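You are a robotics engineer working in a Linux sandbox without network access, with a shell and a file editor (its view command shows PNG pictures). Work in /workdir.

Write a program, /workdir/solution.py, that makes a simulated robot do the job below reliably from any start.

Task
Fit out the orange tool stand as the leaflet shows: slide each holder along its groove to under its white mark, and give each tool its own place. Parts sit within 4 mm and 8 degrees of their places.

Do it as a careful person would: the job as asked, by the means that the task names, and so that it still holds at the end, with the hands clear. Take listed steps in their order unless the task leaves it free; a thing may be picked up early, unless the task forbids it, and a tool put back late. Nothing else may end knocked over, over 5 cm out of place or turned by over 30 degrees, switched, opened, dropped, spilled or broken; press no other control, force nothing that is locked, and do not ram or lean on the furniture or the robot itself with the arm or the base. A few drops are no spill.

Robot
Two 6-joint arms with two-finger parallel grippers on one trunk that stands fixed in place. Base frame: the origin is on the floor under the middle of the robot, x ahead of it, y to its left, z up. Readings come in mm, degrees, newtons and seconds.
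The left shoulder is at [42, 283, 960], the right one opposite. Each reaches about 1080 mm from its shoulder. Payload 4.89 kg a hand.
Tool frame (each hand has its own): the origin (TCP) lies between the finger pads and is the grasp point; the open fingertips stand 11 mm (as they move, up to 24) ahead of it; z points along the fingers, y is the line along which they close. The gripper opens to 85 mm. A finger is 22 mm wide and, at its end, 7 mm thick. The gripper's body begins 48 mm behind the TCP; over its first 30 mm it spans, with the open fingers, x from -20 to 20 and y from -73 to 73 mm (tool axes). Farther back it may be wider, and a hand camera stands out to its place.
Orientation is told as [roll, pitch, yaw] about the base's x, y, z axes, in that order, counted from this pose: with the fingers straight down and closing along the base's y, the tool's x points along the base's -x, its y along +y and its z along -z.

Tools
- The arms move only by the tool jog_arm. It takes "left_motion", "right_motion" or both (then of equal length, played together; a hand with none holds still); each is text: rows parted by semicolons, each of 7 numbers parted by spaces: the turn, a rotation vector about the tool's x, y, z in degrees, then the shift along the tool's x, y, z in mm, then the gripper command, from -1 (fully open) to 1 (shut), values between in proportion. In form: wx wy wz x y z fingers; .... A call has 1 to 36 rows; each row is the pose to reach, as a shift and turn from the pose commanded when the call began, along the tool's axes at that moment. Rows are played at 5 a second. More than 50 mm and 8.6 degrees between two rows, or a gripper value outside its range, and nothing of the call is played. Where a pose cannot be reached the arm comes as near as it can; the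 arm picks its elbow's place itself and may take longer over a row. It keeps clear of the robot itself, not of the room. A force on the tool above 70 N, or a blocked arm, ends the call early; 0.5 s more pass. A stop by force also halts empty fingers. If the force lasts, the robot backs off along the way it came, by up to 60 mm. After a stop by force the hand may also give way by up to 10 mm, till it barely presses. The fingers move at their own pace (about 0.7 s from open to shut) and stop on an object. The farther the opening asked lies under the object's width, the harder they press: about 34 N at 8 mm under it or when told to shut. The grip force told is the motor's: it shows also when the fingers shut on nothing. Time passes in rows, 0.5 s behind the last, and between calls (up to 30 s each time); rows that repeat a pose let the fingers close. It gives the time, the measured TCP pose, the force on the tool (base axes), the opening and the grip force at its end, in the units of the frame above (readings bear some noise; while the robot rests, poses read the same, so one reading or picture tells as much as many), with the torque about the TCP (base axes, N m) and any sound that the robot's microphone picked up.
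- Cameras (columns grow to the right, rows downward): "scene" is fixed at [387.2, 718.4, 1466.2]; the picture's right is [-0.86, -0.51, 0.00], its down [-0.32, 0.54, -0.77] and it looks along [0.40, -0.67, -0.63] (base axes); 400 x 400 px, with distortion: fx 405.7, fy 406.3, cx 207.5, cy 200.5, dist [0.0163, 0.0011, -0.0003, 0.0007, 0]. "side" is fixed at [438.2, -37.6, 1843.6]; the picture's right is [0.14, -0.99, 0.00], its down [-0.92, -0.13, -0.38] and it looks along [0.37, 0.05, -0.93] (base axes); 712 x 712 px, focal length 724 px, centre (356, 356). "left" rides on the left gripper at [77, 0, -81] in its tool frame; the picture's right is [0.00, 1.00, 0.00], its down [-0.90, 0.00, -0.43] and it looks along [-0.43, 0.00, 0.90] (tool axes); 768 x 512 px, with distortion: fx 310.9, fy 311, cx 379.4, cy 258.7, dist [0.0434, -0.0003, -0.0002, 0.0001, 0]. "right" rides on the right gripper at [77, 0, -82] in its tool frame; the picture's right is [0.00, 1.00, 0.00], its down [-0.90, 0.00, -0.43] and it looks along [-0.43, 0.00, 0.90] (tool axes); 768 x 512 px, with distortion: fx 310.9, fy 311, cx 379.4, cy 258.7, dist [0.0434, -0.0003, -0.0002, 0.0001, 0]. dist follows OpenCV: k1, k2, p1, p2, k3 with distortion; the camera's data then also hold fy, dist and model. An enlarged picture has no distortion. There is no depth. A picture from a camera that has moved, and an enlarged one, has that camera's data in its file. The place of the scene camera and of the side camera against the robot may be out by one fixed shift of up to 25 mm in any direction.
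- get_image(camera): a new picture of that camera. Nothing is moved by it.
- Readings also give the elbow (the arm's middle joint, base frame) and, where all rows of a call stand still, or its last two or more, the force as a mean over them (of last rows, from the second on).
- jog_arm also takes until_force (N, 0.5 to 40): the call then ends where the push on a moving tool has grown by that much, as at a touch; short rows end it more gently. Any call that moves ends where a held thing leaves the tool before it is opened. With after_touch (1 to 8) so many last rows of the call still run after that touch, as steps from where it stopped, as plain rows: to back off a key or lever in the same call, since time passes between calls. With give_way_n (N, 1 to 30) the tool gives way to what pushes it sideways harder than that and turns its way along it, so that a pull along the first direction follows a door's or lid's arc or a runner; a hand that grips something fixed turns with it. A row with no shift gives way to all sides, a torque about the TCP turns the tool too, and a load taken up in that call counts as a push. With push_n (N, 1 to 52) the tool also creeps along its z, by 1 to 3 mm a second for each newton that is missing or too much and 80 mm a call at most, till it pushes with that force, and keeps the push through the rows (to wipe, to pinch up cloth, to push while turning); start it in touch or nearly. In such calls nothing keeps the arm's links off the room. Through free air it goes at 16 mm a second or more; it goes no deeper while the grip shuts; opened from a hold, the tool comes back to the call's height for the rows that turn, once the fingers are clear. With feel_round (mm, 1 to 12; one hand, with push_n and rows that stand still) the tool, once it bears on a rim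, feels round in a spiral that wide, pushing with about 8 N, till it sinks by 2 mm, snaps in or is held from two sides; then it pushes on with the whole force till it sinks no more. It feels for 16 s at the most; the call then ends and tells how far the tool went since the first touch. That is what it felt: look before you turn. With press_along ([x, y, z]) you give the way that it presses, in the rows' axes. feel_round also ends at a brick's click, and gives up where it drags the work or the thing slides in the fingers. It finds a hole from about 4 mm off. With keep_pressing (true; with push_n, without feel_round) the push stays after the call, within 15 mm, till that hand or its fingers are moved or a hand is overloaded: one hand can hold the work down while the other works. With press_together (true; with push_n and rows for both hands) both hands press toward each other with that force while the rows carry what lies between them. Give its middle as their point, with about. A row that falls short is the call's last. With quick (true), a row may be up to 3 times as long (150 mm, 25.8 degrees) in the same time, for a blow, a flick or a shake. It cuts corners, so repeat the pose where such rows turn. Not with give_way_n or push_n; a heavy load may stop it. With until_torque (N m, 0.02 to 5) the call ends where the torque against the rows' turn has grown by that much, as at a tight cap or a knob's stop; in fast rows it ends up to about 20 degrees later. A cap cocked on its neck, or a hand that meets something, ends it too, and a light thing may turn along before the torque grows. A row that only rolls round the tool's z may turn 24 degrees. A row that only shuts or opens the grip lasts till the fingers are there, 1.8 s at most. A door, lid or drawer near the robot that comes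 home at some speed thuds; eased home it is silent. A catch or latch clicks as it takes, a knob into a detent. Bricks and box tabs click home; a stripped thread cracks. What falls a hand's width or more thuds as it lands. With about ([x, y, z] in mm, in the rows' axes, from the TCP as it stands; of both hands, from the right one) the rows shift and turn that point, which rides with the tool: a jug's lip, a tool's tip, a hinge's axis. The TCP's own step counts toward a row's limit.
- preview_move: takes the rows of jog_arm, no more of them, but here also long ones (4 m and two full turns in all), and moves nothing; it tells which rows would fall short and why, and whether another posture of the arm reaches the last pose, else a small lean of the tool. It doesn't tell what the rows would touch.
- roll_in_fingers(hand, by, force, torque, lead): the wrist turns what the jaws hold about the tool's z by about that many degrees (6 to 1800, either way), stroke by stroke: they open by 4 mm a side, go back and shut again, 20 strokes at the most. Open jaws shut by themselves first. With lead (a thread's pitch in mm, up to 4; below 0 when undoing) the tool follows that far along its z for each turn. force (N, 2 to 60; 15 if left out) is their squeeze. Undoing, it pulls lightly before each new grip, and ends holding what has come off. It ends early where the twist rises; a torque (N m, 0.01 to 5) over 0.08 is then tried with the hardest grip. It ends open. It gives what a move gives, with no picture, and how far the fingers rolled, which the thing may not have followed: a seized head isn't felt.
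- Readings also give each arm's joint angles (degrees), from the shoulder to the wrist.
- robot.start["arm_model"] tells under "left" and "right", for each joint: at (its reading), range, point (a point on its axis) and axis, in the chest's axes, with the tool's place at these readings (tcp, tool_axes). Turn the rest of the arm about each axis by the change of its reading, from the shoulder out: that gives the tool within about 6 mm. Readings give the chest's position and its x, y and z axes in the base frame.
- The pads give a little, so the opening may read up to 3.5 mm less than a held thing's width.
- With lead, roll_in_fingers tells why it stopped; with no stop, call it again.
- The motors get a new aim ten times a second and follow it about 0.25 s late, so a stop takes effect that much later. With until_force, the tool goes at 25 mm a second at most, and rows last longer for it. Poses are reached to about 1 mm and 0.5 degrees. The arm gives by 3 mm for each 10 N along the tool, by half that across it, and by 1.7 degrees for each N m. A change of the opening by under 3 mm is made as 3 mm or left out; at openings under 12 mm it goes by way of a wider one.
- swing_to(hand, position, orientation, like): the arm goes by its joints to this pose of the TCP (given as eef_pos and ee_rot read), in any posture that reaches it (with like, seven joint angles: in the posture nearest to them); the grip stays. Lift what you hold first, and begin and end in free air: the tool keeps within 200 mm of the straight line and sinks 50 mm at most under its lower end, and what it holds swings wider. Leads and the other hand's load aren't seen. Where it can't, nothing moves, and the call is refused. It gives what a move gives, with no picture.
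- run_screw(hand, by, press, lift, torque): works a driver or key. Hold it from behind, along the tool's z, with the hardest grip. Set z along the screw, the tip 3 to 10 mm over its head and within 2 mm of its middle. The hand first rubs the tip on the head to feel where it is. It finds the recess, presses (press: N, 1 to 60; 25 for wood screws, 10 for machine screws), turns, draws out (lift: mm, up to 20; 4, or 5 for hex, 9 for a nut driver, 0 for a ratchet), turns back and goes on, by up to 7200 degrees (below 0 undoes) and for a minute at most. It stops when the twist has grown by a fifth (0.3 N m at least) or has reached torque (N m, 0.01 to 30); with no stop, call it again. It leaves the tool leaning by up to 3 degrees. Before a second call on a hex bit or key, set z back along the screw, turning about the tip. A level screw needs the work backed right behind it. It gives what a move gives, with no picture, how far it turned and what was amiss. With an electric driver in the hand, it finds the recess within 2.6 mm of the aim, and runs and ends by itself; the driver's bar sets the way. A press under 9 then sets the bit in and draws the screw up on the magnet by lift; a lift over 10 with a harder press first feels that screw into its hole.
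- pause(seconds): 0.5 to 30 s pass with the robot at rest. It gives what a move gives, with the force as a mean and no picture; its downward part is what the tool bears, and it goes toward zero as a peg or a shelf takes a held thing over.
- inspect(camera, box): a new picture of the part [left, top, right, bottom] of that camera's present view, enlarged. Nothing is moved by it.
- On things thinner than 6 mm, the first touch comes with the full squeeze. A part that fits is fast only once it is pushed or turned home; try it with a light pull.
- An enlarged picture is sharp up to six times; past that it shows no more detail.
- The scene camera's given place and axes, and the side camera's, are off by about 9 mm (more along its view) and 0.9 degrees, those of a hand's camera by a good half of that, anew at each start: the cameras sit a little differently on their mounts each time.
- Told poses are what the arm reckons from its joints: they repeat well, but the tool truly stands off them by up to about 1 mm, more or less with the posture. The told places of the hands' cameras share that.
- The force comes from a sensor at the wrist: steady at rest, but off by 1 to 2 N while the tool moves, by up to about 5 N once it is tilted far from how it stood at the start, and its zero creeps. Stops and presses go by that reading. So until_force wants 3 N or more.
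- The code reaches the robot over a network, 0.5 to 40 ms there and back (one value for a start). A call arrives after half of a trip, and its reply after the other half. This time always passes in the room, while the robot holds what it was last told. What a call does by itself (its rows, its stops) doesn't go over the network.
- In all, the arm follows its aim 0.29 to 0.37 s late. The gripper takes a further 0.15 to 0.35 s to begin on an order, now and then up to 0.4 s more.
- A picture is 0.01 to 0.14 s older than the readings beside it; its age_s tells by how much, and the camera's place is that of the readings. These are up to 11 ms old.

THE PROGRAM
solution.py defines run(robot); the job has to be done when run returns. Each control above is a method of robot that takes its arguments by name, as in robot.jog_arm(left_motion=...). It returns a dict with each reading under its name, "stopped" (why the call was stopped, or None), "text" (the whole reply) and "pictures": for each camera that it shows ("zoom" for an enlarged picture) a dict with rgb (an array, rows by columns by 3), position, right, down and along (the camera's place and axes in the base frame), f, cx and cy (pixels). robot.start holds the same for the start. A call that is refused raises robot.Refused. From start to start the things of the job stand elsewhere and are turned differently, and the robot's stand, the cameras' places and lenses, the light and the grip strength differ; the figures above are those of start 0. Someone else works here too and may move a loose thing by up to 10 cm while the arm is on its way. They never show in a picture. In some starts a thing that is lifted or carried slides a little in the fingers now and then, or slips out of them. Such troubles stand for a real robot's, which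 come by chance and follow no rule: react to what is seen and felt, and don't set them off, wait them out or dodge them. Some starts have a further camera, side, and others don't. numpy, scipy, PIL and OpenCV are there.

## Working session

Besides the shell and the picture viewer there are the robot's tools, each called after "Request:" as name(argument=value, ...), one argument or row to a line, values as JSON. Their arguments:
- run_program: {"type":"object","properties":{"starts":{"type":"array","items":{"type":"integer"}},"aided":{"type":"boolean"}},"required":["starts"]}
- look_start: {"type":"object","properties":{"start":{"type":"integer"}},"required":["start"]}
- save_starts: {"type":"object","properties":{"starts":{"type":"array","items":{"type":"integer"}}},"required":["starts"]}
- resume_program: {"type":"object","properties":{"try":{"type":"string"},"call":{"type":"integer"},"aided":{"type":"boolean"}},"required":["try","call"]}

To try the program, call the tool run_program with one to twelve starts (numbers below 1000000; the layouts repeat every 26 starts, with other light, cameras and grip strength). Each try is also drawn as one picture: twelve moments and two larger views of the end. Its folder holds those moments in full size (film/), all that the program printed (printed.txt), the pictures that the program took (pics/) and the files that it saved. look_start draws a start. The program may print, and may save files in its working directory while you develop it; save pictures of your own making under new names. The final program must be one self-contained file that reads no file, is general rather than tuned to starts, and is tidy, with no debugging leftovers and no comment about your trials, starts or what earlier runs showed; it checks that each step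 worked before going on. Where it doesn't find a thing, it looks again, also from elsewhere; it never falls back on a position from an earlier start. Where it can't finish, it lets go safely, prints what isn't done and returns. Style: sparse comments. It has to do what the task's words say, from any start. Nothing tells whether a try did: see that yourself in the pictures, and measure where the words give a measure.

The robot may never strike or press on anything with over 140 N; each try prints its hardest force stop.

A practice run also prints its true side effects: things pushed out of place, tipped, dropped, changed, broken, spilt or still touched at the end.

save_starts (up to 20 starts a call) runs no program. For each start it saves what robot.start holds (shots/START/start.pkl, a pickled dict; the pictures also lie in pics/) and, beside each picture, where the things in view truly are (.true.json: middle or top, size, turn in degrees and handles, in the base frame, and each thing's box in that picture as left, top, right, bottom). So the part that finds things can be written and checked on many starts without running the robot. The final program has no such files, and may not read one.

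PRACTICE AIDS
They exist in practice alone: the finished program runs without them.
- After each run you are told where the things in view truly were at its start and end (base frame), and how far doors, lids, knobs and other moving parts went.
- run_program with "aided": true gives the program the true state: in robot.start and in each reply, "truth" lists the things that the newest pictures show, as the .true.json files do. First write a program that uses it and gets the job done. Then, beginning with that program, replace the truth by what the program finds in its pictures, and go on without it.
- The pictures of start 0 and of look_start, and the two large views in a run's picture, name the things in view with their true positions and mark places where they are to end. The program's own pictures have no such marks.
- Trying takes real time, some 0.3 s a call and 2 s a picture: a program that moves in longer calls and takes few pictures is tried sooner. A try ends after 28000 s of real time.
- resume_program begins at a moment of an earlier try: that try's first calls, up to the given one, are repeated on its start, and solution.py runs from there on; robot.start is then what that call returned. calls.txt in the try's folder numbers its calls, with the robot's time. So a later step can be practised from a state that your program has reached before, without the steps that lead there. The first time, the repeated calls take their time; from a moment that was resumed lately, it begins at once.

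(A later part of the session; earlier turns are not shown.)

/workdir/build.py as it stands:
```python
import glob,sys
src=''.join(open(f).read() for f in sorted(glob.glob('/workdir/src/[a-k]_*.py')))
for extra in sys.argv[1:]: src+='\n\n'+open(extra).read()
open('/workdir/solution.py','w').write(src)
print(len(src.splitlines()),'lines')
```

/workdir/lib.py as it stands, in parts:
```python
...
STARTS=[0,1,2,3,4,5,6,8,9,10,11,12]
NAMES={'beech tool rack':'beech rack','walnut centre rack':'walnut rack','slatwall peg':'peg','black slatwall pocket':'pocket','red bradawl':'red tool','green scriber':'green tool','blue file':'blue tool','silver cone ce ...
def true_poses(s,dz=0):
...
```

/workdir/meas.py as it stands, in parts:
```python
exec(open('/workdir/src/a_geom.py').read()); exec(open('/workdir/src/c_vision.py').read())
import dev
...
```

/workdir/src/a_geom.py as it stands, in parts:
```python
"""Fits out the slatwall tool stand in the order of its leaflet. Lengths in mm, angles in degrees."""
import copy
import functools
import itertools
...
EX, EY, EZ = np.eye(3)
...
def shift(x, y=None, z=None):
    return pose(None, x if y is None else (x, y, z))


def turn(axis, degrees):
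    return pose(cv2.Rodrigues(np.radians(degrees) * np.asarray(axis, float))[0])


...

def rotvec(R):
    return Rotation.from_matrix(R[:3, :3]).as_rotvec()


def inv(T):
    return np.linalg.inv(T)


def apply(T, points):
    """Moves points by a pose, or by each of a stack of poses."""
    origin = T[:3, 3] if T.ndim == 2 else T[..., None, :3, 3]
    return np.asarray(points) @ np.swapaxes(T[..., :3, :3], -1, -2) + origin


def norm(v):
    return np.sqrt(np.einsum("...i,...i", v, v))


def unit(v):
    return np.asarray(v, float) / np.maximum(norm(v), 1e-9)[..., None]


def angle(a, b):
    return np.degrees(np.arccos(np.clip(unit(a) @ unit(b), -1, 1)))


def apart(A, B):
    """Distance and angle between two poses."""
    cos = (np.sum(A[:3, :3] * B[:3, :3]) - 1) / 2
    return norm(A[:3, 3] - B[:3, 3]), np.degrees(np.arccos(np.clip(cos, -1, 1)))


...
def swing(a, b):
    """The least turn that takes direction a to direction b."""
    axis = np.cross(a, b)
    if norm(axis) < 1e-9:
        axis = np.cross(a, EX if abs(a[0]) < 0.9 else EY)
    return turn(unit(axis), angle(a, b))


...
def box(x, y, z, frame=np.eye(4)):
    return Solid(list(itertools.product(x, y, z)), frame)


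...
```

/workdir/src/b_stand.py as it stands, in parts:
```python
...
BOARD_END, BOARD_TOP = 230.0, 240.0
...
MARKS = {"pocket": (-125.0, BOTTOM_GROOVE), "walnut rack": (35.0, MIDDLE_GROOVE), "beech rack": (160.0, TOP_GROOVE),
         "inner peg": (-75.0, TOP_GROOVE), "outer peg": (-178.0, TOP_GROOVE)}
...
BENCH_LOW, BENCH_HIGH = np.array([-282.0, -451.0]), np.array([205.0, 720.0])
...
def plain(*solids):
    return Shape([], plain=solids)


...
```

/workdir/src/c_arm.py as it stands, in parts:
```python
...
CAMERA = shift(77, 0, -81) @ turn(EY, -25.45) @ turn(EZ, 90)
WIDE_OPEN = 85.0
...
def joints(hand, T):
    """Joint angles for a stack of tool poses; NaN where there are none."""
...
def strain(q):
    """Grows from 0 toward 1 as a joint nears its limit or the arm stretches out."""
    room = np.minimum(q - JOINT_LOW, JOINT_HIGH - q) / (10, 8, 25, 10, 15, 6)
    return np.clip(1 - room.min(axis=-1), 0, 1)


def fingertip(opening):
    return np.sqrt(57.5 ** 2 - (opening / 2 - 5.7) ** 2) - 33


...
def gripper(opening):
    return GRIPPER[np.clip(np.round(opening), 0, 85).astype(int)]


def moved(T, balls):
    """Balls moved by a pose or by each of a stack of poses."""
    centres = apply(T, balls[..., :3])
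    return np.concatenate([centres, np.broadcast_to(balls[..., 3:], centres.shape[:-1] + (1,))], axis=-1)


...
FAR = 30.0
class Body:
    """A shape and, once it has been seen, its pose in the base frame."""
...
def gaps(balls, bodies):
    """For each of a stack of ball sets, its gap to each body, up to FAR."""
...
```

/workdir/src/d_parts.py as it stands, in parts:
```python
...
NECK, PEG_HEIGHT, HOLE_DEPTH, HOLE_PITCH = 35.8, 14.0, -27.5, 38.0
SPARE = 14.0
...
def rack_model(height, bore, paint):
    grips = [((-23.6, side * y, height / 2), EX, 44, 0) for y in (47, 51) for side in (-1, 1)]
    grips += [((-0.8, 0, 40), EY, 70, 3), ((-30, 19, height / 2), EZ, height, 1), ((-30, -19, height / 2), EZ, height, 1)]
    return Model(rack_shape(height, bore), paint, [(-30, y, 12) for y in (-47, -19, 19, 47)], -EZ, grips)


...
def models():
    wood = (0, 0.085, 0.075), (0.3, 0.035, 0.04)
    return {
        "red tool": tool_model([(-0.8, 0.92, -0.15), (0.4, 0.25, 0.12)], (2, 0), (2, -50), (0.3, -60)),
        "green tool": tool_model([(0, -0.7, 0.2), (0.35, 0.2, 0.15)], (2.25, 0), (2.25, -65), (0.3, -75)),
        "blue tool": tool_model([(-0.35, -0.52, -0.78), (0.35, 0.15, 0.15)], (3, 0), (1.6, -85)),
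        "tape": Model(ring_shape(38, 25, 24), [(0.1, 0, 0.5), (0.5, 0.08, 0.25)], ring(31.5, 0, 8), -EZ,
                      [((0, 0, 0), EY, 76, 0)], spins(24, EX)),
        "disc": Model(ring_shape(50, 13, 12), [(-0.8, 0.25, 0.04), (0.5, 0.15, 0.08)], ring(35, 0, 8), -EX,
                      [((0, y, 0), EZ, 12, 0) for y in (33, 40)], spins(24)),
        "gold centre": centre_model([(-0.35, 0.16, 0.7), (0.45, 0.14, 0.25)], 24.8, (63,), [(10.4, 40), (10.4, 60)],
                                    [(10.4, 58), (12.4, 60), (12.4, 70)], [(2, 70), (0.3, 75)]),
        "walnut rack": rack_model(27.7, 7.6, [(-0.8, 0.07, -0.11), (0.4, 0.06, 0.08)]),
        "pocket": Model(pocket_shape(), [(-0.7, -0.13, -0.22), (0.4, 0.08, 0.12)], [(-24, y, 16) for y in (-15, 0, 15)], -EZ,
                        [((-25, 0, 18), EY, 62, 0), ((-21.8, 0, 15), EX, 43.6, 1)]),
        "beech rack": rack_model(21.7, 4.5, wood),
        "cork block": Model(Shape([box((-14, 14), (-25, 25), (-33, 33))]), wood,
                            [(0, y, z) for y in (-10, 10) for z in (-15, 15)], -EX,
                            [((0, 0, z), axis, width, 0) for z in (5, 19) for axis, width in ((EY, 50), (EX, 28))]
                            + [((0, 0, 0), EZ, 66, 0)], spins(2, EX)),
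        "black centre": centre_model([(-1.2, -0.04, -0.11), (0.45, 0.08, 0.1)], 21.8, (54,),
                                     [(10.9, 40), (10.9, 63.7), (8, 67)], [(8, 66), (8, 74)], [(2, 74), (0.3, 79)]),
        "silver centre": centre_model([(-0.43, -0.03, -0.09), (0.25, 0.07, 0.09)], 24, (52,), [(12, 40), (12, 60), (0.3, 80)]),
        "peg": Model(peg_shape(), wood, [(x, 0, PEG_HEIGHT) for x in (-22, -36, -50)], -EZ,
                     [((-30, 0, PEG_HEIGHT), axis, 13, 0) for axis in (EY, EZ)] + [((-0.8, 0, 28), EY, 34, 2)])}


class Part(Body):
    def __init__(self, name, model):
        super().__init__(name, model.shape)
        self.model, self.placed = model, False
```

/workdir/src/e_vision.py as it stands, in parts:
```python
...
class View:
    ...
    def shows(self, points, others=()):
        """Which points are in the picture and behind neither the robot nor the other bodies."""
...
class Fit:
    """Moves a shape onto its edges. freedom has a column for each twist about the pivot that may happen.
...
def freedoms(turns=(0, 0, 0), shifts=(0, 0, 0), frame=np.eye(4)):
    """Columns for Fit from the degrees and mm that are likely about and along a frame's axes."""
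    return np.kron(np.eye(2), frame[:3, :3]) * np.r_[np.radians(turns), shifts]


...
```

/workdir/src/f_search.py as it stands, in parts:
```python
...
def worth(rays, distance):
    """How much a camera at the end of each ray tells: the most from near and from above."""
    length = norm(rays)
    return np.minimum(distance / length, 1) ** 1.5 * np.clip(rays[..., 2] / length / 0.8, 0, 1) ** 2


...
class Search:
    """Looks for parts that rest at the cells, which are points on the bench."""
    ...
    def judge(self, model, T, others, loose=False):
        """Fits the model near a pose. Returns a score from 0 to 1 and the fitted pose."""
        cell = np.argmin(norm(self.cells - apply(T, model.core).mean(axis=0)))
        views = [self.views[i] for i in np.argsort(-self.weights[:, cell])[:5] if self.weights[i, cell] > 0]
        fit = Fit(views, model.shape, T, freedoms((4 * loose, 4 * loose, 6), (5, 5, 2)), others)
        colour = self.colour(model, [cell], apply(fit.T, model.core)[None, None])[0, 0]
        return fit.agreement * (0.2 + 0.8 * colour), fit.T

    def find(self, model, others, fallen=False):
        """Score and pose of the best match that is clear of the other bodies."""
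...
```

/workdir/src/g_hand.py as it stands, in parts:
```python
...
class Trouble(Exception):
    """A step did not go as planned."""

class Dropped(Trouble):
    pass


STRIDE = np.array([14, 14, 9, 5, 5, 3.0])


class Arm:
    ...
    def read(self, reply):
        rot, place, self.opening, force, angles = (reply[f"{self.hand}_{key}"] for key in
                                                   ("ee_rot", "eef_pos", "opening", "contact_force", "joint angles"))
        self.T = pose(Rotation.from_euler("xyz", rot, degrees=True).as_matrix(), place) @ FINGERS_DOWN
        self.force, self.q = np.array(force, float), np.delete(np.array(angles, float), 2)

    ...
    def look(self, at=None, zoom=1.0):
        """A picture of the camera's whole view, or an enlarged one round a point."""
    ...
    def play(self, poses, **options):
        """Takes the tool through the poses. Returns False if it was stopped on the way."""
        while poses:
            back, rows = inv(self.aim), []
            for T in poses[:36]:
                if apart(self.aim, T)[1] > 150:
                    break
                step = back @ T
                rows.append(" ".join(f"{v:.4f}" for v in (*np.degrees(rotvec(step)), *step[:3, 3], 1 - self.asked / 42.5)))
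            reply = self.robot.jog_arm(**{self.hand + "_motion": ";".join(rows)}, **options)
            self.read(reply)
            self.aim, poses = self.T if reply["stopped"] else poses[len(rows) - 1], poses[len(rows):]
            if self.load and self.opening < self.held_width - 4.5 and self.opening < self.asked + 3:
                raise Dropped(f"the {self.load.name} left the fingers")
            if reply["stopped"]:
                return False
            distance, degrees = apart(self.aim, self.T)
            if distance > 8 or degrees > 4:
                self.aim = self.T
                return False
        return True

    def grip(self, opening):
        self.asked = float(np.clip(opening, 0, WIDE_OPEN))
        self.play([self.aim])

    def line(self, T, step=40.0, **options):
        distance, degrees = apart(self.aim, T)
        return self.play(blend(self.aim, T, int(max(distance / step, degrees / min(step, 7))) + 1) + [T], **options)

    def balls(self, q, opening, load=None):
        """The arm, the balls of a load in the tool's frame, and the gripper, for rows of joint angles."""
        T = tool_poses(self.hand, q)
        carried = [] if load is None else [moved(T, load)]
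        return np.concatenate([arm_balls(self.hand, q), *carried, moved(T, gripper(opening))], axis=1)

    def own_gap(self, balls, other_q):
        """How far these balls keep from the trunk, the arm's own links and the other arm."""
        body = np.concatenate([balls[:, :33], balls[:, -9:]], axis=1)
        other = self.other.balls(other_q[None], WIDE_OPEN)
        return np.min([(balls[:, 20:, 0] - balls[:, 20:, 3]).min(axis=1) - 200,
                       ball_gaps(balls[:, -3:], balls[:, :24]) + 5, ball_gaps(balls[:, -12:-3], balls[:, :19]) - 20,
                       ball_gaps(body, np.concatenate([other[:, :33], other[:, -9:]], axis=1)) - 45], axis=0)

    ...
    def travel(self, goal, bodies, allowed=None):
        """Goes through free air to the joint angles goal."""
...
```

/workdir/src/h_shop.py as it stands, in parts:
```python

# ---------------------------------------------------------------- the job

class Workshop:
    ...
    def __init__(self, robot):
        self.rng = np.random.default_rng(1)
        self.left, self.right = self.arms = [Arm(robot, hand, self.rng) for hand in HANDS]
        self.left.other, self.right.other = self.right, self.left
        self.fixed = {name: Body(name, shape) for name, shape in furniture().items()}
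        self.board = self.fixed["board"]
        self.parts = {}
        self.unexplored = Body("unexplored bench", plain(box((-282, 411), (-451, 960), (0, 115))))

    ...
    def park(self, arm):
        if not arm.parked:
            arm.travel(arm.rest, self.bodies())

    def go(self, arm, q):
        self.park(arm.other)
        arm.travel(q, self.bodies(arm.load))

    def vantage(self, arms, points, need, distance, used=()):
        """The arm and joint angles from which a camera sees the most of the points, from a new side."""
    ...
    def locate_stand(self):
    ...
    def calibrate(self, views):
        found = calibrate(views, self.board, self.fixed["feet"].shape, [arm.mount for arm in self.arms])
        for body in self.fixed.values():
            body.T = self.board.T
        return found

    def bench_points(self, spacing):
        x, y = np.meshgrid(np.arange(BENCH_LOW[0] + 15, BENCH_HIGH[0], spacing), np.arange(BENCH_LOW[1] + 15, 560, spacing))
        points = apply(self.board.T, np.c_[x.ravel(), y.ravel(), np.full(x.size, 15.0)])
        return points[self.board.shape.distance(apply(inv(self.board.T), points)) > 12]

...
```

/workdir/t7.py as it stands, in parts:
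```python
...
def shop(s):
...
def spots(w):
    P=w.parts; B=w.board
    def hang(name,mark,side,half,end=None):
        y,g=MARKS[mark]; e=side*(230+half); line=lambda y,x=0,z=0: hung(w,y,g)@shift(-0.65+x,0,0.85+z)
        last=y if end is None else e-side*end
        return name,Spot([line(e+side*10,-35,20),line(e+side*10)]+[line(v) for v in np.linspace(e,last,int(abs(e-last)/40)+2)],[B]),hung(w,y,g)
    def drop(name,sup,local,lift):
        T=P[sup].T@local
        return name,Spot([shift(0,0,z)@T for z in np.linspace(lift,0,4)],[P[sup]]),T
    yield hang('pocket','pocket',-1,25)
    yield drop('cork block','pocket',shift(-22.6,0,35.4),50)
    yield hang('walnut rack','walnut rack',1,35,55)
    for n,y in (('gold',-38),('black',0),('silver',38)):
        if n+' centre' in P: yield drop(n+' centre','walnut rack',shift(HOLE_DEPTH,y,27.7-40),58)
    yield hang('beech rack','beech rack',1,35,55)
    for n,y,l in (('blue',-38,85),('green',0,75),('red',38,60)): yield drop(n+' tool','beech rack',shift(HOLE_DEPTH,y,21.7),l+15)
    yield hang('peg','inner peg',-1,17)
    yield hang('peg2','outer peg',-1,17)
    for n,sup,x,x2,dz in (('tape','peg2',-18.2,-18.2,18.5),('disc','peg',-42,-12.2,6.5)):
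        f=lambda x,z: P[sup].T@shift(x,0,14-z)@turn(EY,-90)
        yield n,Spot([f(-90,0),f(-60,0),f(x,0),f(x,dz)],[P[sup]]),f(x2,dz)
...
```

```bash
cd /workdir && python3 - <<'E'
s=open('src/d_parts.py').read()
s=s.replace("""    grips += [((-0.8, 0, 40), EY, 70, 3), ((-30, 19, height / 2), EZ, height, 1), ((-30, -19, height / 2), EZ, height, 1)]
""","""    grips += [((-30, y, height / 2), EZ, height, 1) for y in (-19, 19)]
    grips += [((-0.8, 0, 40), EY, 70, 3), ((-18.85, 0, height - 2), EX, 53.5, 2)]
""")
s=s.replace("""((-21.8, 0, 15), EX, 43.6, 1)]),""","""((-21.8, 0, 15), EX, 43.6, 1), ((-17.85, 0, 30), EX, 51.5, 2)]),""")
s=s.replace('''        self.model, self.placed = model, False
''','''        self.model, self.placed, self.last_seen = model, False, None

    @property
    def middle(self):
        return apply(self.T, self.shape.middle)

    def off(self, T):
        """How far it is from a pose, in mm and degrees, whichever way round it may be."""
        degrees = min(apart(self.T @ S, T)[1] for S in self.model.symmetries)
        if self.model.round:
            degrees = min(angle(self.T[:3, :3] @ S[:3, 2], T[:3, 2]) for S in self.model.symmetries)
        return norm(self.middle - apply(T, self.shape.middle)), degrees
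''')
open('src/d_parts.py','w').write(s)

s=open('src/a_geom.py').read()
s=s.replace('''def rotvec(R):''','''def twists(v):
    """Poses from rows of a rotation vector in degrees and a shift."""
    T = np.tile(np.eye(4), (len(v), 1, 1))
    T[:, :3, :3], T[:, :3, 3] = Rotation.from_rotvec(v[:, :3], degrees=True).as_matrix(), v[:, 3:]
    return T


def rotvec(R):''')
s=s.replace("import copy\n","import contextlib\nimport copy\n")
open('src/a_geom.py','w').write(s)

s=open('src/g_hand.py').read()
s=s.replace('''            if self.load and self.opening < self.held_width - 4.5 and self.opening < self.asked + 3:
''','''            if self.load and self.opening < self.asked + 2.5:
''')
s=s.replace('''class Dropped(Trouble):
    pass
''','''class Dropped(Trouble):
    pass


class Moved(Trouble):
    pass
''')
open('src/g_hand.py','w').write(s)

s=open('src/h_shop.py').read()
s=s[:s.index('    def bench_points')]
s=s.replace('''        self.parts = {}
''','''        self.parts = {name: Part(name, model) for kind, model in models().items()
                      for name in (("inner peg", "outer peg") if kind == "peg" else (kind,))}
''')
s=s.replace('''        self.park(arm.other)
        arm.travel(q, self.bodies(arm.load))
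''','''        """Parks the other arm and travels to q; a load stays over the bench."""
        def over_bench(places):
            return np.all(apply(inv(self.board.T), places)[:, :2] > BENCH_LOW + 20, axis=1)

        self.park(arm.other)
        arm.travel(q, self.bodies(arm.load), over_bench if arm.load else None)
''')
s+='''    def bench_points(self, spacing, centre=None, radius=np.inf):
        x, y = np.meshgrid(np.arange(BENCH_LOW[0] + 10, BENCH_HIGH[0], spacing), np.arange(BENCH_LOW[1] + 10, 560, spacing))
        points = np.c_[x.ravel(), y.ravel(), np.zeros(x.size)]
        points = apply(self.board.T, points[self.board.shape.distance(points + 15 * EZ) > 5])
        return points if centre is None else points[norm((points - centre)[:, :2]) < radius]

    def search(self, views, centre=None, radius=np.inf):
        screens = [self.fixed[name] for name in ("board", "posts", "block", "clamp post", "shelf")]
        return Search(views, self.bench_points(4.5, centre, radius), self.bench_points(20), screens)

    def explore(self, arms, points, need, used, distance=300):
        """Takes a picture of the points that need it most, and lessens their need."""
        gain, arm, q = self.vantage(arms, points + 15 * EZ, need, distance, used)
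        if gain < 0.004 * len(points):
            return []
        arm.asked = WIDE_OPEN
        self.go(arm, q)
        view = arm.look()
        need *= 1 - 0.6 * worth(view.T[:3, 3] - points, distance) * view.shows(points + 15 * EZ, [self.board])
        return [view]

    def survey(self):
        """Finds the stand, then the parts."""
        views = self.locate_stand()
        self.unexplored.T = self.board.T
        points = self.bench_points(35)
        x, y = apply(inv(self.board.T), points)[:, :2].T
        close = []
        for arm in self.arms:
            need = np.where((x < 0) | (y > 0), 1.0, 0.5) * np.clip(0.5 + arm.side * y / 200, 0, 1)
            for _ in range(5):
                close += self.explore([arm], points, need, close)
        views += close
        self.calibrate(views)
        for _ in range(4):
            search = self.search(views)
            for part in self.parts.values():
                if part.T is None:
                    score, T = search.find(part.model, self.bodies(self.unexplored))
                    part.T = T if score > LIKELY else None
            if all(part.T is not None for part in self.parts.values()):
                break
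            need = np.exp(-3 * sum(worth(view.T[:3, 3] - points, 300) * view.shows(points + 15 * EZ, search.screens)
                                   for view in views))
            for _ in range(2):
                views += self.explore(self.arms, points, need, views)
        self.unexplored.T = None

    def seek(self, part):
        """Looks for a part that is not where it was: first near there, then all over the bench."""
        for centre, radius, looks in (part.last_seen, 150, 3), (None, np.inf, 8):
            points, views = self.bench_points(30, centre, radius), []
            need = np.ones(len(points))
            for _ in range(looks if len(points) and (centre is not None or radius == np.inf) else 0):
                views += self.explore(self.arms, points, need, views)
                if len(views) > 1:
                    score, T = self.search(views, centre, radius).find(part.model, self.bodies(part), fallen=True)
                    if score > LIKELY + 0.05:
                        part.T = T
                        return
        raise Trouble(f"the {part.name} is not to be found")

    def lose(self, part):
        part.last_seen, part.T, part.placed = part.middle, None, False

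    def confirm(self, view, target):
        """Brings the loose parts in a view up to date. Raises Moved if the target or another one has been moved."""
        changed = []
        for part in [part for part in self.bodies() if isinstance(part, Part) and not part.placed]:
            others, T = self.bodies(part), part.T
            if part is not target and norm(part.middle - view.T[:3, 3]) > 330:
                continue
            fit = Fit([view], part.shape, T, freedoms((0.5, 0.5, 3), (3, 3, 0.4)), others)
            if part is not target and (fit.seen < 40 or fit.agreement > 0.35):
                continue
            search = self.search([view], part.middle, 125)
            here = search.judge(part.model, fit.T, others)[0]
            score, elsewhere = search.find(part.model, others)
            if score > max(1.2 * here, LIKELY):
                part.T = elsewhere
            elif part is target and here < LIKELY - 0.08:
                self.lose(part)
                raise Moved(f"the {part.name} is gone")
            elif part is target:
                part.T = fit.T
            if max(part.off(T)) > 5:
                changed.append(part.name)
        if changed:
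            raise Moved(f"the {changed[0]} has moved")

    def sight_load(self, arm, view):
        """Measures how the load sits in the fingers."""
        part, pads = arm.load, apply(inv(arm.hold), (fingertip(arm.opening) - 12) * EZ)
        freedom, others = freedoms((1.5, 6, 1.5), (4, 0.7, 4), arm.T), self.bodies(part)

        def fit(x=0, z=0, degrees=0):
            T = arm.T @ shift(x, 0, z) @ turn(EY, degrees) @ arm.hold
            return Fit([view], part.shape, T, freedom, others, (2.5, 1.0, 0.5, 0.3), pads)

        best = fit()
        if best.agreement < 0.5:
            trials = [fit(*start) for start in itertools.product((-6, 0, 6), (-3, 4, 11), (-12, 0, 12))]
            best = max(trials + [best], key=lambda trial: trial.agreement + 0.05 * (trial is best))
        if best.agreement > 0.25:
            arm.hold = inv(arm.T) @ best.T
        part.T = arm.T @ arm.hold

    def sight(self, view, body, near):
        """The pose of the board or of a hung holder as this picture shows it, the truest near a point."""
        others = self.bodies(body)
        freedom = freedoms((0.1, 0.1, 0.15), (1, 1, 1))
        board = Fit([view], self.board.shape, self.board.T, freedom, self.bodies(self.board), (1.5, 0.7, 0.4),
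                    apply(inv(self.board.T), near))
        T = board.T @ inv(self.board.T) @ body.T if board.agreement > 0.4 else body.T
        if body is self.board:
            return T
        fit = Fit([view], body.shape, T, freedoms((0.2, 0.7, 0.4), (0.5, 2, 0.5), self.board.T), others, (2, 1, 0.5))
        return fit.T if fit.agreement > 0.3 and fit.seen > 30 else T
'''
s=s.replace("# ---------------------------------------------------------------- the job\n","# ---------------------------------------------------------------- looking\n\nLIKELY = 0.29\n")
open('src/h_shop.py','w').write(s)
E
cat > src/i_plan.py <<'E'


# ---------------------------------------------------------------- choosing a grasp

BACK = 60.0


class Rating:
    """The cost of each of many ways for the tool, and the loose parts that block it. tools has a row for each
    station of the ways; at the last one the fingers open and draw back. carried are the load's gaps to the bodies."""

    def __init__(self, shop, arm, part, tools, closed, opened, carried=FAR, margin=4):
        self.bodies, stations = shop.bodies(part), len(tools)
        loose = np.array([isinstance(body, Part) and not body.placed and body.name != "disc" for body in self.bodies])
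        self.tools = np.concatenate([tools, [tools[-1] @ shift(0, 0, -d) for d in (0, 0.4 * BACK, BACK)]])
        q = self.q = joints(arm.hand, self.tools).reshape(*self.tools.shape[:2], 6)
        live = np.all(np.abs(np.diff(q, axis=0)) < 40, axis=(0, 2))
        gap, self.promise = np.full((len(live), len(loose)), FAR), np.where(live, 0.0, -np.inf)
        np.minimum(gap, carried, out=gap)
        for k in dict.fromkeys([stations, stations - 1, len(q) - 1, *range(len(q))]):
            index = np.flatnonzero(live)
            balls = arm.balls(q[k, index], np.broadcast_to(closed if k < stations else opened, live.shape)[index])
            balls[:, np.r_[:33, -9:0], 3] += margin
            gap[index] = np.minimum(gap[index], gaps(balls, self.bodies))
            least = gap[index][:, ~loose].min(axis=1)
            if k in (0, stations - 1, len(q) - 1):
                least = np.minimum(least, arm.own_gap(balls, arm.other.rest) + margin + 2)
            live[index] = least > 2
            self.promise[index] += np.minimum(least, 2) + 30 * live[index]
        self.blocked = (gap < 3) & loose
        tight = 3 * np.clip(1 - gap / [6 if body.name == "bench" else 14 for body in self.bodies], 0, 1) ** 2
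        self.cost = np.where(live, tight.sum(axis=1) + 6 * self.blocked.sum(axis=1) + 3 * strain(q).max(axis=0) ** 2, np.inf)

    def blockers(self, index):
        return [body for body, blocked in zip(self.bodies, self.blocked[index]) if blocked]


def lifts(T):
    return np.array([shift(0, 0, z) @ T for z in (50, 25, 0)])


class Options:
    """The best way to use each of a part's grasps along a path, among the part's symmetries."""

    def __init__(self, shop, arm, part, path, carried=FAR, wanted=None):
        T, width, _ = part.model.grasps
        self.wanted = np.arange(len(T)) if wanted is None else np.flatnonzero(wanted)
        self.count = len(part.model.symmetries)
        self.hands = (part.model.symmetries @ T[self.wanted, None]).reshape(-1, 4, 4)
        width = np.repeat(width[self.wanted], self.count)
        self.rating = Rating(shop, arm, part, path[:, None] @ self.hands, width, width + SPARE, carried)
        self.cost = np.full(len(T), np.inf)
        self.cost[self.wanted] = self.rating.cost.reshape(-1, self.count).min(axis=1)

    def best(self, grasp):
        first = np.searchsorted(self.wanted, grasp) * self.count
        return first + np.argmin(self.rating.cost[first:first + self.count])


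class Pick:
    """How an arm takes a part: hand is the tool's pose in the part's frame, hold the part's in the tool's once the
    fingers have shut, away the poses that lift it out, swept the balls that must stay clear."""

    def __init__(self, arm, part, cost, hand, hold, width, ratings):
        self.arm, self.part, self.cost, self.hand, self.hold, self.width = arm, part, cost, hand, hold, width
        rating, index = ratings[0]
        self.start, self.away = rating.q[-1, index], inv(rating.tools[-3, index]) @ rating.tools[-5::-1, index]
        self.blockers = list(dict.fromkeys(body for rating, index in ratings for body in rating.blockers(index)))
        self.q = np.vstack([rating.q[:, index] for rating, index in ratings])

    @property
    def swept(self):
        return self.arm.balls(self.q, self.width + SPARE, moved(self.hold, self.part.model.balls)).reshape(-1, 4)


def cheapest(picks):
    return min(picks, key=lambda pick: pick.cost, default=None)


def direct_pick(shop, part, T, places, failed=()):
    """The best grasp of a part lying at T that also suits its place, given each arm's options there."""
    grasps, width, own = part.model.grasps
    picks = []
    for arm, place in zip(shop.arms, places):
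        pick = Options(shop, arm, part, lifts(T), wanted=place.cost < np.inf)
        cost = own + pick.cost + place.cost + 0.3 * arm.parked + shunned(failed, arm, grasps)
        k = np.argmin(cost)
        if cost[k] < np.inf:
            i = pick.best(k)
            ratings = [(pick.rating, i), (place.rating, place.best(k))]
            picks.append(Pick(arm, part, cost[k], pick.hands[i], inv(pick.hands[i]), width[k], ratings))
    return cheapest(picks)


def shunned(failed, arm, hands):
    """A cost for the tool poses that are turned much like those of picks that failed."""
    return sum(1.5 * (np.einsum("sij,nij->ns", (pick.part.model.symmetries @ pick.hand)[:, :3, :3], hands[:, :3, :3])
                      .max(axis=1) > 2.9) for pick in failed if pick.arm is arm)


def any_pick(shop, part, failed=()):
    """The best grasp by which a part can be taken from where it is, if need be a skewed one, and set down again."""
    model, rng, picks = part.model, shop.rng, []
    grasps, width, own = model.grasps
    down = -model.rests[0][2, :3] @ model.symmetries[:, :3, :3]
    steep = np.max(np.einsum("sj,nj->ns", down, grasps[:, :3, 2]) - np.abs(down @ grasps[:, :3, 1].T).T, axis=1)
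    own = own + 12 * np.maximum(0.6 - steep, 0)
    limit = np.array([16, 8, 16, 4, 0, 3.0])
    for arm in shop.arms:
        count = 60000
        k, spin = rng.integers(len(grasps), size=count), rng.integers(len(model.symmetries), size=count)
        skew = limit * rng.uniform(-1, 1, (count, 6)) * (rng.random((count, 1)) < 0.8)
        for _ in range(5):
            square = model.symmetries[spin] @ grasps[k]
            hands = square @ twists(skew)
            keep = np.flatnonzero(~np.isnan(joints(arm.hand, part.T @ hands)[:, 0]) & ((part.T @ hands)[:, 2, 2] < -0.2))[:2500]
            fingers = moved(hands[keep], gripper(width[k[keep]] + SPARE))
            keep = keep[np.min(part.shape.distance(fingers[..., :3]) - fingers[..., 3], axis=1) > 0.5]
            if not len(keep):
                break
            k, spin, skew, square, hands = k[keep], spin[keep], skew[keep], square[keep], hands[keep]
            lifted = shift(0, 0, 20) @ part.T @ hands
            tools = np.array([lifted @ shift(0, 0, -BACK), lifted, part.T @ hands])
            rating = Rating(shop, arm, part, tools, width[k], width[k] + SPARE, margin=1)
            cost = rating.cost + own[k] + (norm(skew[:, :3] * (1, 0, 0.7)) / 8) ** 2 + shunned(failed, arm, hands)
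            order = np.lexsort((-rating.promise, cost))[:25]
            i = order[0]
            if cost[i] < np.inf:
                hold = inv(square[i] @ twists(skew[i:i + 1] * (0, 1, 0, 1, 0, 1))[0])
                picks.append(Pick(arm, part, cost[i], hands[i], hold, width[k[i]], [(rating, i)]))
            if cost[i] < 3:
                break
            order = np.tile(order, 40)
            k, spin = k[order], spin[order]
            skew = np.clip(skew[order] + 0.2 * limit * rng.normal(size=(len(order), 6)), -limit, limit)
    return cheapest(picks)
E
cat > src/j_job.py <<'E'


# ---------------------------------------------------------------- the steps of the leaflet

class Step:
    """A part, its support, its place in the support's frame and the poses in that frame that lead there."""

    def __init__(self, part, support, place, way):
        self.part, self.support, self.place, self.way, self.failed = part, support, place, np.array(way), []

    @property
    def goal(self):
        return self.support.T @ self.place

    @property
    def path(self):
        return self.support.T @ self.way

    def carried(self, shop):
        bodies = shop.bodies(self.part)
        gap = gaps(moved(self.path, self.part.model.balls), bodies).min(axis=0)
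        return np.where([body is self.support for body in bodies], FAR, gap)

    def options(self, shop):
        return [Options(shop, arm, self.part, self.path, self.carried(shop)) for arm in shop.arms]

    def sight(self, shop, arm):
        """Looks at the load and its support. Returns what gives the tool's pose for the part's in the support's frame."""
        view = arm.look()
        shop.sight_load(arm, view)
        support, hand = shop.sight(view, self.support, self.part.middle), inv(arm.hold)
        return lambda local: support @ local @ hand

    def error(self):
        """How far the part's middle is from its place, in the support's axes."""
        return apply(inv(self.support.T), self.part.middle) - apply(self.place, self.part.shape.middle)

    def correction(self):
        """The point of the part to push, the way to push it and the fingers' opening, if it needs that."""
        return None


class Hang(Step):
    """A holder enters its groove at one end of the board. If only held for so far, it is pushed for the rest."""

    SLACK = shift(-0.65, 0, 0.85)
    OFFSETS = [(0, 0), (0.9, 0), (-0.9, 0), (0, 1.1), (0, -1.1), (0.9, 1.1), (-0.9, -1.1), (0.9, -1.1), (-0.9, 1.1),
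               (1.8, 0), (-1.8, 0), (0, 2.2), (0, -2.2)]

    def __init__(self, part, board, side, tongue_width, flank, held_for=np.inf):
        mark, self.groove = MARKS[part.name]
        self.side, self.flank, self.mouth = side, np.array(flank, float), side * (BOARD_END + tongue_width / 2)
        self.depth = min(held_for, abs(self.mouth - mark))
        way = [shift(-35, 0, 20) @ self.entered(-10), self.entered(-10)]
        way += [self.entered(d) for d in np.linspace(0, self.depth, int(self.depth / 40) + 2)]
        super().__init__(part, board, shift(-0.65, mark, self.groove - NECK) @ turn(EY, -1.0), way)

    def entered(self, depth):
        return self.SLACK @ shift(0, self.mouth - self.side * depth, self.groove - NECK)

    def deliver(self, shop, arm):
        tool = self.sight(shop, arm)
        arm.line(tool(self.entered(-10)), 8, until_force=6)
        for _ in range(2):
            tool = self.sight(shop, arm)
            for x, z in self.OFFSETS:
                offset = shift(x, 0, z)
                arm.reach(tool(offset @ self.entered(-3)))
                bias = arm.aim @ inv(tool(offset @ self.entered(-3)))
                arm.line(bias @ tool(offset @ self.entered(7)), 0.8, until_force=4)
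                if self.progress(arm, tool) > 3:
                    return self.slide(arm, tool)
                arm.line(bias @ tool(offset @ self.entered(-3)))
            arm.line(tool(self.entered(-10)))
        arm.line(tool(self.way[0]))
        raise Trouble(f"the {self.part.name} does not enter its groove")

    def progress(self, arm, tool):
        return -self.side * (arm.T[:3, 3] - tool(self.entered(0))[:3, 3]) @ self.support.T[:3, 1]

    def slide(self, arm, tool):
        along = -self.side * self.support.T[:3, 1]
        for _ in range(8):
            rest = self.depth - self.progress(arm, tool)
            if rest < 1:
                break
            arm.line(shift(rest * along) @ arm.aim, 5, until_force=12)

    def correction(self):
        miss = self.error()[1]
        if abs(miss) > 1.8:
            return self.flank * (1, np.sign(miss), 1), -miss * self.support.T[:3, 1], 0


class Lower(Step):
    """A part goes straight down into its holder, by so far."""

    def __init__(self, part, holder, place, depth):
        self.depth = depth
        super().__init__(part, holder, place, [shift(0, 0, z) @ place for z in np.linspace(depth + 14, 0, 4)])

    def deliver(self, shop, arm):
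        for x, y in (0, 0), (0, 0), (2, 0), (-2, 0), (0, 2), (0, -2):
            tool = self.sight(shop, arm)
            arm.reach(tool(shift(x, y, self.depth + 5) @ self.place))
            bias = arm.aim @ inv(tool(shift(x, y, self.depth + 5) @ self.place))
            if arm.line(bias @ tool(shift(x, y, self.depth - 8) @ self.place), 1.5, until_force=3):
                arm.line(bias @ tool(shift(0, 0, 4) @ self.place), 5, until_force=5)
                arm.line(bias @ tool(self.place), 1, until_force=3)
            if (arm.T[:3, 3] - tool(self.place)[:3, 3])[2] < 4:
                return
            arm.line(tool(self.way[0]), 15)
        raise Trouble(f"the {self.part.name} does not go in")


class Loop(Step):
    """A ring goes over a peg. If it has to be let go early, it is pushed for the rest."""

    def __init__(self, part, peg, bore, middle, let_go):
        def at(x, drop=0):
            return shift(x, 0, PEG_HEIGHT - drop) @ turn(EY, -90)

        way = [at(-95), at(-65), at(let_go), at(let_go, bore - 7.5)]
        super().__init__(part, peg, at(middle, bore - 6.5), way)

    def deliver(self, shop, arm):
        tool = self.sight(shop, arm)
        arm.line(tool(self.way[0]))
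        for local in self.way[1:-1]:
            if not arm.line(tool(local), 4, until_force=4):
                arm.line(tool(self.way[0]))
                raise Trouble(f"the {self.part.name} catches on its peg")
        arm.line(tool(self.way[-1]), 2, until_force=3)

    def correction(self):
        miss = self.error()[0]
        if miss < -2:
            front = -self.support.T[:3, 0] * self.part.shape.high[2] + 10 * EZ
            return front @ self.part.T[:3, :3], -miss * self.support.T[:3, 0], 40


def leaflet(parts, board):
    def in_rack(rack, names, level, depths):
        return [Lower(parts[name], parts[rack], shift(HOLE_DEPTH, y, level), depth)
                for name, y, depth in zip(names, (-HOLE_PITCH, 0, HOLE_PITCH), depths)]

    return [Hang(parts["pocket"], board, -1, 50, (-20, 31, 16)),
            Lower(parts["cork block"], parts["pocket"], shift(-22.8, 0, 35.4), 30),
            Hang(parts["walnut rack"], board, 1, 70, (-20, 56, 14), 55),
            *in_rack("walnut rack", ("gold centre", "black centre", "silver centre"), 27.7 - 40, (40, 40, 40)),
            Hang(parts["beech rack"], board, 1, 70, (-20, 56, 11), 55),
            *in_rack("beech rack", ("blue tool", "green tool", "red tool"), 21.7, (85, 75, 60)),
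            Hang(parts["inner peg"], board, -1, 34, (-20, 6.5, PEG_HEIGHT)),
            Hang(parts["outer peg"], board, -1, 34, (-20, 6.5, PEG_HEIGHT)),
            Loop(parts["tape"], parts["outer peg"], 25, -18.2, -18.2),
            Loop(parts["disc"], parts["inner peg"], 13, -12.2, -42)]


# ---------------------------------------------------------------- the job

class Fitter(Workshop):
    def __init__(self, robot):
        super().__init__(robot)
        self.steps = leaflet(self.parts, self.board)
        self.step_of = {step.part: step for step in self.steps}
        self.lanes = Body("lanes", plain(box((-95, 70), (-325, 325), (0, 300)), box((0, 400), (-260, 260), (0, 300))))

    @contextlib.contextmanager
    def turn_of(self, step):
        """Plans as if the steps before this one were done."""
        earlier = [(s, s.part.T) for s in self.steps[:self.steps.index(step)] if not s.part.placed]
        for s, _ in earlier:
            s.part.T, s.part.placed = s.goal, True
        try:
            yield
        finally:
            for s, T in earlier:
                s.part.T, s.part.placed = T, False

    def take(self, pick):
        arm, part, ready = pick.arm, pick.part, min(pick.width + SPARE, WIDE_OPEN)
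        roomy = gaps(arm.balls(pick.start[None], WIDE_OPEN), self.bodies()).min() > 8
        arm.asked = WIDE_OPEN if roomy else ready
        self.go(arm, pick.start)
        self.confirm(arm.look(), part)
        grasp = part.T @ pick.hand
        arm.asked = ready
        arm.line(grasp @ shift(0, 0, -BACK))
        arm.reach(grasp @ shift(0, 0, -0.7 * BACK))
        grasp = arm.aim @ shift(0, 0, 0.7 * BACK)
        arm.line(grasp, 5, until_force=6)
        if apart(arm.T, grasp)[0] < 3.5:
            arm.grip(pick.width - 11)
            if pick.width - 6 < arm.opening < pick.width + 4:
                arm.load, arm.hold = part, pick.hold
                for away in pick.away:
                    arm.line(grasp @ away, 12)
                return
            arm.grip(ready)
        arm.line(grasp @ shift(0, 0, -BACK), 15)
        raise Trouble(f"the fingers missed the {part.name}")

    def let_go(self, arm):
        part, arm.load = arm.load, None
        part.T = arm.T @ arm.hold
        arm.grip(arm.opening + SPARE)
        arm.line(arm.aim @ shift(0, 0, -BACK), 12)

    def set_down(self, arm, swept=np.zeros((0, 4))):
        """Puts the load on a free spot of the bench from which it can best be taken to its place."""
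        part, step, count = arm.load, self.step_of[arm.load], 6000
        self.sight_load(arm, arm.look())
        self.lanes.T = self.board.T
        with self.turn_of(step):
            places = step.options(self)
        for rest in sorted(part.model.rests, key=lambda rest: angle(rest[2, :3], part.model.rests[0][2, :3])):
            low, high = BENCH_LOW + part.shape.radius + 12, (120, 500)
            spots = np.c_[np.zeros((count, 2)), self.rng.uniform(-180, 180, count), self.rng.uniform(low, high, (count, 2)), np.zeros(count)]
            spots = self.board.T @ twists(spots) @ rest @ part.model.symmetries[self.rng.integers(len(part.model.symmetries), size=count)]
            spots = spots[~np.isnan(joints(arm.hand, spots @ inv(arm.hold))[:, 0])][:1500]
            balls = moved(spots, part.model.balls[::1 + len(part.model.balls) // 40] + (0, 0, 0, 25))
            room = gaps(balls, self.bodies(part, self.fixed["bench"]) + [self.lanes]).min(axis=1) + 25
            centres = apply(spots, part.shape.middle)
            low = swept[swept[:, 2] - swept[:, 3] < self.board.T[2, 3] + 100]
            room = np.minimum(room, np.min(norm(centres[:, None] - low[:, :3]) - low[:, 3], axis=1, initial=200) - part.shape.radius + 5)
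            spots, room = spots[room > 10], room[room > 10]
            rating = Rating(self, arm, part, lifts(spots) @ inv(arm.hold), arm.opening, arm.opening + SPARE)
            cost = rating.cost + 3 * (1 - room / 55) ** 2 + 20 * rating.blocked.any(axis=1)
            best = []
            for i in np.argsort(cost + self.rng.uniform(0, 1, len(cost)))[:24]:
                if cost[i] < 20:
                    with self.turn_of(step):
                        onward = direct_pick(self, part, spots[i], places)
                    best.append((cost[i] + (onward.cost if onward else 40), i))
            if best:
                i = min(best)[1]
                self.go(arm, rating.q[0, i])
                self.sight_load(arm, arm.look())
                seat = spots[i] @ inv(arm.hold)
                arm.line(shift(0, 0, 7) @ seat, 5, until_force=5)
                arm.line(shift(0, 0, -2) @ seat, 0.6, until_force=3)
                self.let_go(arm)
                part.T = spots[i]
                return
        raise Trouble(f"there is no room to put the {part.name} down")

    def move_aside(self, part, swept=np.zeros((0, 4)), depth=0):
        pick = any_pick(self, part, self.step_of[part].failed)
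        if pick is None or depth > 2:
            raise Trouble(f"the {part.name} is out of reach")
        if pick.blockers:
            return self.move_aside(pick.blockers[0], np.vstack([swept, pick.swept]), depth + 1)
        self.attempt(pick)
        self.set_down(pick.arm, swept)

    def attempt(self, pick):
        try:
            self.take(pick)
        except Moved:
            raise
        except Trouble:
            self.step_of[pick.part].failed.append(pick)
            raise

    def fetch(self, step):
        """Takes the step's part in a way that suits its place, after moving it or what is in the way if need be."""
        for _ in range(8):
            for part in self.parts.values():
                if part.T is None and (part is step.part or part.last_seen is not None):
                    self.seek(part)
            pick = direct_pick(self, step.part, step.part.T, step.options(self), step.failed)
            if pick is None:
                self.move_aside(step.part)
            elif pick.blockers:
                self.move_aside(pick.blockers[0], pick.swept)
            else:
                self.attempt(pick)
                return pick.arm
        raise Trouble(f"there is no way to take the {step.part.name} to its place")

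    def bring(self, arm, step):
        """Carries the load to the start of its way."""
        hands = step.part.model.symmetries @ inv(arm.hold)
        rating = Rating(self, arm, step.part, step.path[:, None] @ hands, arm.opening, arm.opening + SPARE, step.carried(self))
        i = np.argmin(rating.cost)
        if rating.cost[i] == np.inf or rating.blocked[i].any():
            raise Trouble(f"the {step.part.name} is held the wrong way")
        arm.hold = inv(hands[i])
        self.go(arm, rating.q[0, i])

    def push(self, part, point, way, opening):
        """Pushes a point of a hung part along a way with the fingertips."""
        along, length, tip = unit(way), norm(way), fingertip(opening)
        turns = np.array([swing(EZ, along) @ turn(EZ, spin) @ turn(EY, tilt)
                          for spin in range(0, 360, 15) for tilt in range(-70, 71, 10)])
        fingers = moved(turns, gripper(opening))
        lead = np.max(fingers[..., :3] @ along + fingers[..., 3], axis=1)
        edge = turns[:, :3, 2] * tip + turns[:, :3, 0] * 11 * np.clip(3 * turns[:, :3, 0] @ along, -1, 1)[:, None]
        turns[:, :3, 3] = apply(part.T, point) - edge + (edge @ along - lead)[:, None] * along
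        tools = np.array([shift(d * along) @ turns for d in np.linspace(-12, length, int(length / 40) + 2)])
        tools = np.concatenate([tools[:1] @ shift(0, 0, -BACK), tools])
        choices = []
        for arm in self.arms:
            rating = Rating(self, arm, part, tools, opening, opening)
            cost = rating.cost + 0.5 * arm.parked + (2 if opening else 0.5) * (1 - turns[:, :3, 2] @ along)
            cost += 20 * bool(opening) * turns[:, 2, 1] ** 2 + 20 * rating.blocked.any(axis=1)
            choices.append((cost.min(), arm, rating, np.argmin(cost)))
        cost, arm, rating, i = min(choices, key=lambda choice: choice[0])
        if cost > 20:
            raise Trouble(f"there is no room to push the {part.name}")
        arm.asked = opening
        self.go(arm, rating.q[0, i])
        arm.reach(tools[1, i])
        arm.line(shift((length + 12) * along) @ arm.aim, 4, until_force=12)
        gone = np.clip((arm.T[:3, 3] - turns[i, :3, 3]) @ along, 0, None)
        part.T = shift(gone * along) @ part.T
        arm.line(shift(-6 * along) @ arm.aim)
        arm.line(arm.aim @ shift(0, 0, -BACK), 15)
        return arm

    def check(self, step, arm):
        """Finds the part near where it was left on the stand, from more sides if need be."""
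        part, views = step.part, []
        for _ in range(3):
            if views or arm is None:
                _, arm, q = self.vantage(self.arms, part.middle[None], np.ones(1), 230, views)
                if arm is None:
                    break
                self.go(arm, q)
            if arm.asked < WIDE_OPEN and gaps(arm.balls(arm.q[None], WIDE_OPEN), self.bodies()).min() > 6:
                arm.grip(WIDE_OPEN)
            views.append(arm.look())
            support = self.sight(views[-1], step.support, part.middle)
            start = support @ inv(step.support.T) @ part.T
            fit = Fit(views[-1:], part.shape, start, freedoms((1.5, 2, 1.5), (1.5, 2.5, 1.5)), self.bodies(part))
            if fit.agreement > 0.35 and fit.seen > 30:
                part.T = step.support.T @ inv(support) @ fit.T
                return
        self.lose(part)
        raise Trouble(f"the {part.name} is not on the stand")

    def settle(self, step, arm=None):
        """Checks a part on the stand and pushes it to its place if it is short of it."""
        for _ in range(4):
            self.check(step, arm)
            correction = step.correction()
            if correction is None:
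                break
            arm = self.push(step.part, *correction)
        distance, degrees = step.part.off(step.goal)
        if distance > 3.5 or degrees > 7:
            raise Trouble(f"the {step.part.name} is {distance:.0f} mm and {degrees:.0f} degrees off its place")

    def do(self, step):
        arm = None
        if not step.part.placed:
            arm = self.fetch(step)
            self.bring(arm, step)
            step.deliver(self, arm)
            self.let_go(arm)
            step.part.placed = True
        self.settle(step, arm)

    def recover(self, trouble):
        """Frees the hands after a trouble."""
        for arm in self.arms:
            if arm.load and not isinstance(trouble, Dropped):
                try:
                    self.set_down(arm)
                except Dropped:
                    pass
            if arm.load:
                arm.load.T = arm.T @ arm.hold
                self.lose(arm.load)
                arm.load = None

    def fit_out(self):
        self.survey()
        for step in self.steps:
            for _ in range(5 if step.support is self.board or step.support.placed else 0):
                try:
                    self.do(step)
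                    break
                except Trouble as trouble:
                    print(trouble)
                    self.recover(trouble)
        for arm in self.arms:
            self.park(arm)


def run(robot):
    Fitter(robot).fit_out()
E
python3 - <<'E'
s=open('/workdir/src/g_hand.py').read()
s=s.replace('''    def balls(self, q, opening, load=None):''','''    def reach(self, T):
        """Goes straight to a pose and makes up for what the arm falls short by."""
        self.line(T)
        distance, degrees = apart(T, self.T)
        if 0.3 < distance + degrees < 4:
            self.play([T @ inv(self.T) @ self.aim] * 2)

    def balls(self, q, opening, load=None):''')
open('/workdir/src/g_hand.py','w').write(s)
E
cat > dev_log.py <<'E'
import time as _time, pickle as _pickle, traceback as _tb
np.set_printoptions(precision=2, suppress=True, linewidth=200)
_LOG = open('log.txt', 'w', buffering=1)
_S = dict(t=0, calls=0, pics=0, shop=None)
def log(*a): print(f"[{_S['calls']} t{_S['t']:.0f} c{_time.process_time():.0f}]", *a, file=_LOG)
def six(T): return np.r_[np.degrees(rotvec(T)), T[:3, 3]]
class _Robot:
    def __init__(self, r): self.r, self.start = r, r.start
    def __getattr__(self, n):
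        def call(**k):
            rep = getattr(self.r, n)(**k); _S['calls'] += 1; _S['t'] = rep.get('t', _S['t'])
            if n == 'jog_arm' and (rep['stopped'] or 'until_force' in k):
                h = 'left' if 'left_motion' in k else 'right'
                log('   jog', h[0], k.get('until_force'), 'F', np.array(rep[h + '_contact_force']), 'op', rep[h + '_opening'], str(rep['stopped'])[:70])
            if n == 'jog_arm' and rep.get('sound'): log('   sound', rep['sound'])
            return rep
        return call
def _wrap(cls, name, before=None, after=None):
    f = getattr(cls, name) if cls else globals()[name]
    def g(*a, **k):
        keep = before(*a, **k) if before else None
        try: r = f(*a, **k)
        except Trouble as e:
            log('  !', name, e); raise
        if after: after(keep, r, *a, **k)
        return r
    if cls: setattr(cls, name, g)
    else: globals()[name] = g
def _save(keep, v, arm, *a, **k):
    _S['pics'] += 1; w = _S['shop']
    _pickle.dump(dict(png=cv2.imencode('.png', v.rgb)[1], f=v.f, c=v.centre, told=v.told, balls=v.balls, hand=arm.hand, mount=v.mount.copy(), T=arm.T, q=arm.q, opening=arm.opening,
        load=arm.load and arm.load.name, hold=arm.hold, board=w.board.T, parts={n: (p.T, p.placed) for n, p in w.parts.items()}), open(f"v{_S['pics']:03d}.pkl", 'wb'))
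    log('   look', _S['pics'], arm.hand[0], 'told-read', round(apart(arm.T @ CAMERA, v.told)[0], 2))
_wrap(Arm, 'look', None, _save)
_S['fits'] = []
_wrap(Fit, '__init__', None, lambda k, r, fit, *a, **kw: _S.__setitem__('fits', _S['fits'][-40:] + [fit]))
def _ag(n=1): return ' '.join(f'{f.agreement:.2f}/{f.seen:.0f}' for f in _S['fits'][-n:])
def _st(T): return six(inv(_S['shop'].board.T) @ T)
_wrap(Workshop, 'survey', None, lambda k, r, w: log('survey', six(w.board.T), six(w.left.mount), six(w.right.mount), '\n' + '\n'.join(f'     {n} {None if p.T is None else p.middle}' for n, p in w.parts.items())))
_wrap(Workshop, 'sight_load', lambda w, arm, v: (arm.hold, _S['fits'].clear()), lambda k, r, w, arm, v: log('  hold', six(arm.hold @ inv(k[0])), len(_S['fits']), f"{_S['fits'][0].agreement:.2f} best {max(f.agreement for f in _S['fits']):.2f}/{_S['fits'][0].seen:.0f}"))
_wrap(Workshop, 'sight', None, lambda k, r, w, v, b, near: log('  sight', b.name, apply(r @ inv(b.T), near) - near, six(r @ inv(b.T))[:3], _ag(1 + (b is not w.board))))
_wrap(Workshop, 'confirm', lambda w, v, p: p.T, lambda k, r, w, v, p: log('  confirm', p.name, six(inv(k) @ p.T)))
_wrap(Workshop, 'seek', lambda w, p: log(' seek', p.name), lambda k, r, w, p: log(' found', p.name, p.middle, _st(p.T)))
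_wrap(Search, 'find', None, lambda k, r, s, m, *a, **kw: log('   find', [n for n, p in _S['shop'].parts.items() if p.model is m][0], f'{r[0]:.2f}'))
_wrap(Fitter, 'take', lambda w, p: log(' take', p.part.name, p.arm.hand, f'cost {p.cost:.1f} w {p.width}', 'z', (p.part.T @ p.hand)[:3, 2], 'x', (p.part.T @ p.hand)[:3, 0]), lambda k, r, w, p: log('  held', p.arm.opening, p.arm.force))
_wrap(Fitter, 'set_down', lambda w, arm, *a: (arm.load, log(' set_down'))[0], lambda k, r, w, arm, *a: log('  put', k.name, k.middle, _st(k.T)))
_wrap(Fitter, 'bring', lambda w, arm, s: log(' bring'), lambda k, r, w, arm, s: log('  at z', arm.T[:3, 2], 'x', arm.T[:3, 0]))
_wrap(Fitter, 'push', lambda w, p, pt, way, o: log(' push', p.name, way), lambda k, r, w, *a: log('  pushed', r.hand, r.T[:3, 2], r.T[:3, 0]))
_wrap(Fitter, 'check', None, lambda k, r, w, s, arm: log(' check', s.part.name, s.error(), np.array(s.part.off(s.goal)), _ag()))
_wrap(Fitter, 'do', lambda w, s: log('DO', s.part.name))
_wrap(Hang, 'progress', None, lambda k, r, s, arm, tool: log('   progress', round(r, 1), six(inv(tool(s.entered(r))) @ arm.T)[:3], arm.T[:3, 3] - tool(s.entered(r))[:3, 3]))
_wrap(Fitter, '__init__', None, lambda k, r, w, robot: _S.__setitem__('shop', w))
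_run = run
def run(robot):
    try: _run(_Robot(robot))
    except Exception:
        log(_tb.format_exc()); raise
    finally: log('end')
E
cat > dev_short.py <<'E'
_fo = Fitter.do
def _do(self, step):
    if self.steps.index(step) < 3: _fo(self, step)
Fitter.do = _do
E
python3 build.py dev_log.py dev_short.py && python3 -c "exec(open('/workdir/lib.py').read())"
```

```text
1865 lines
```

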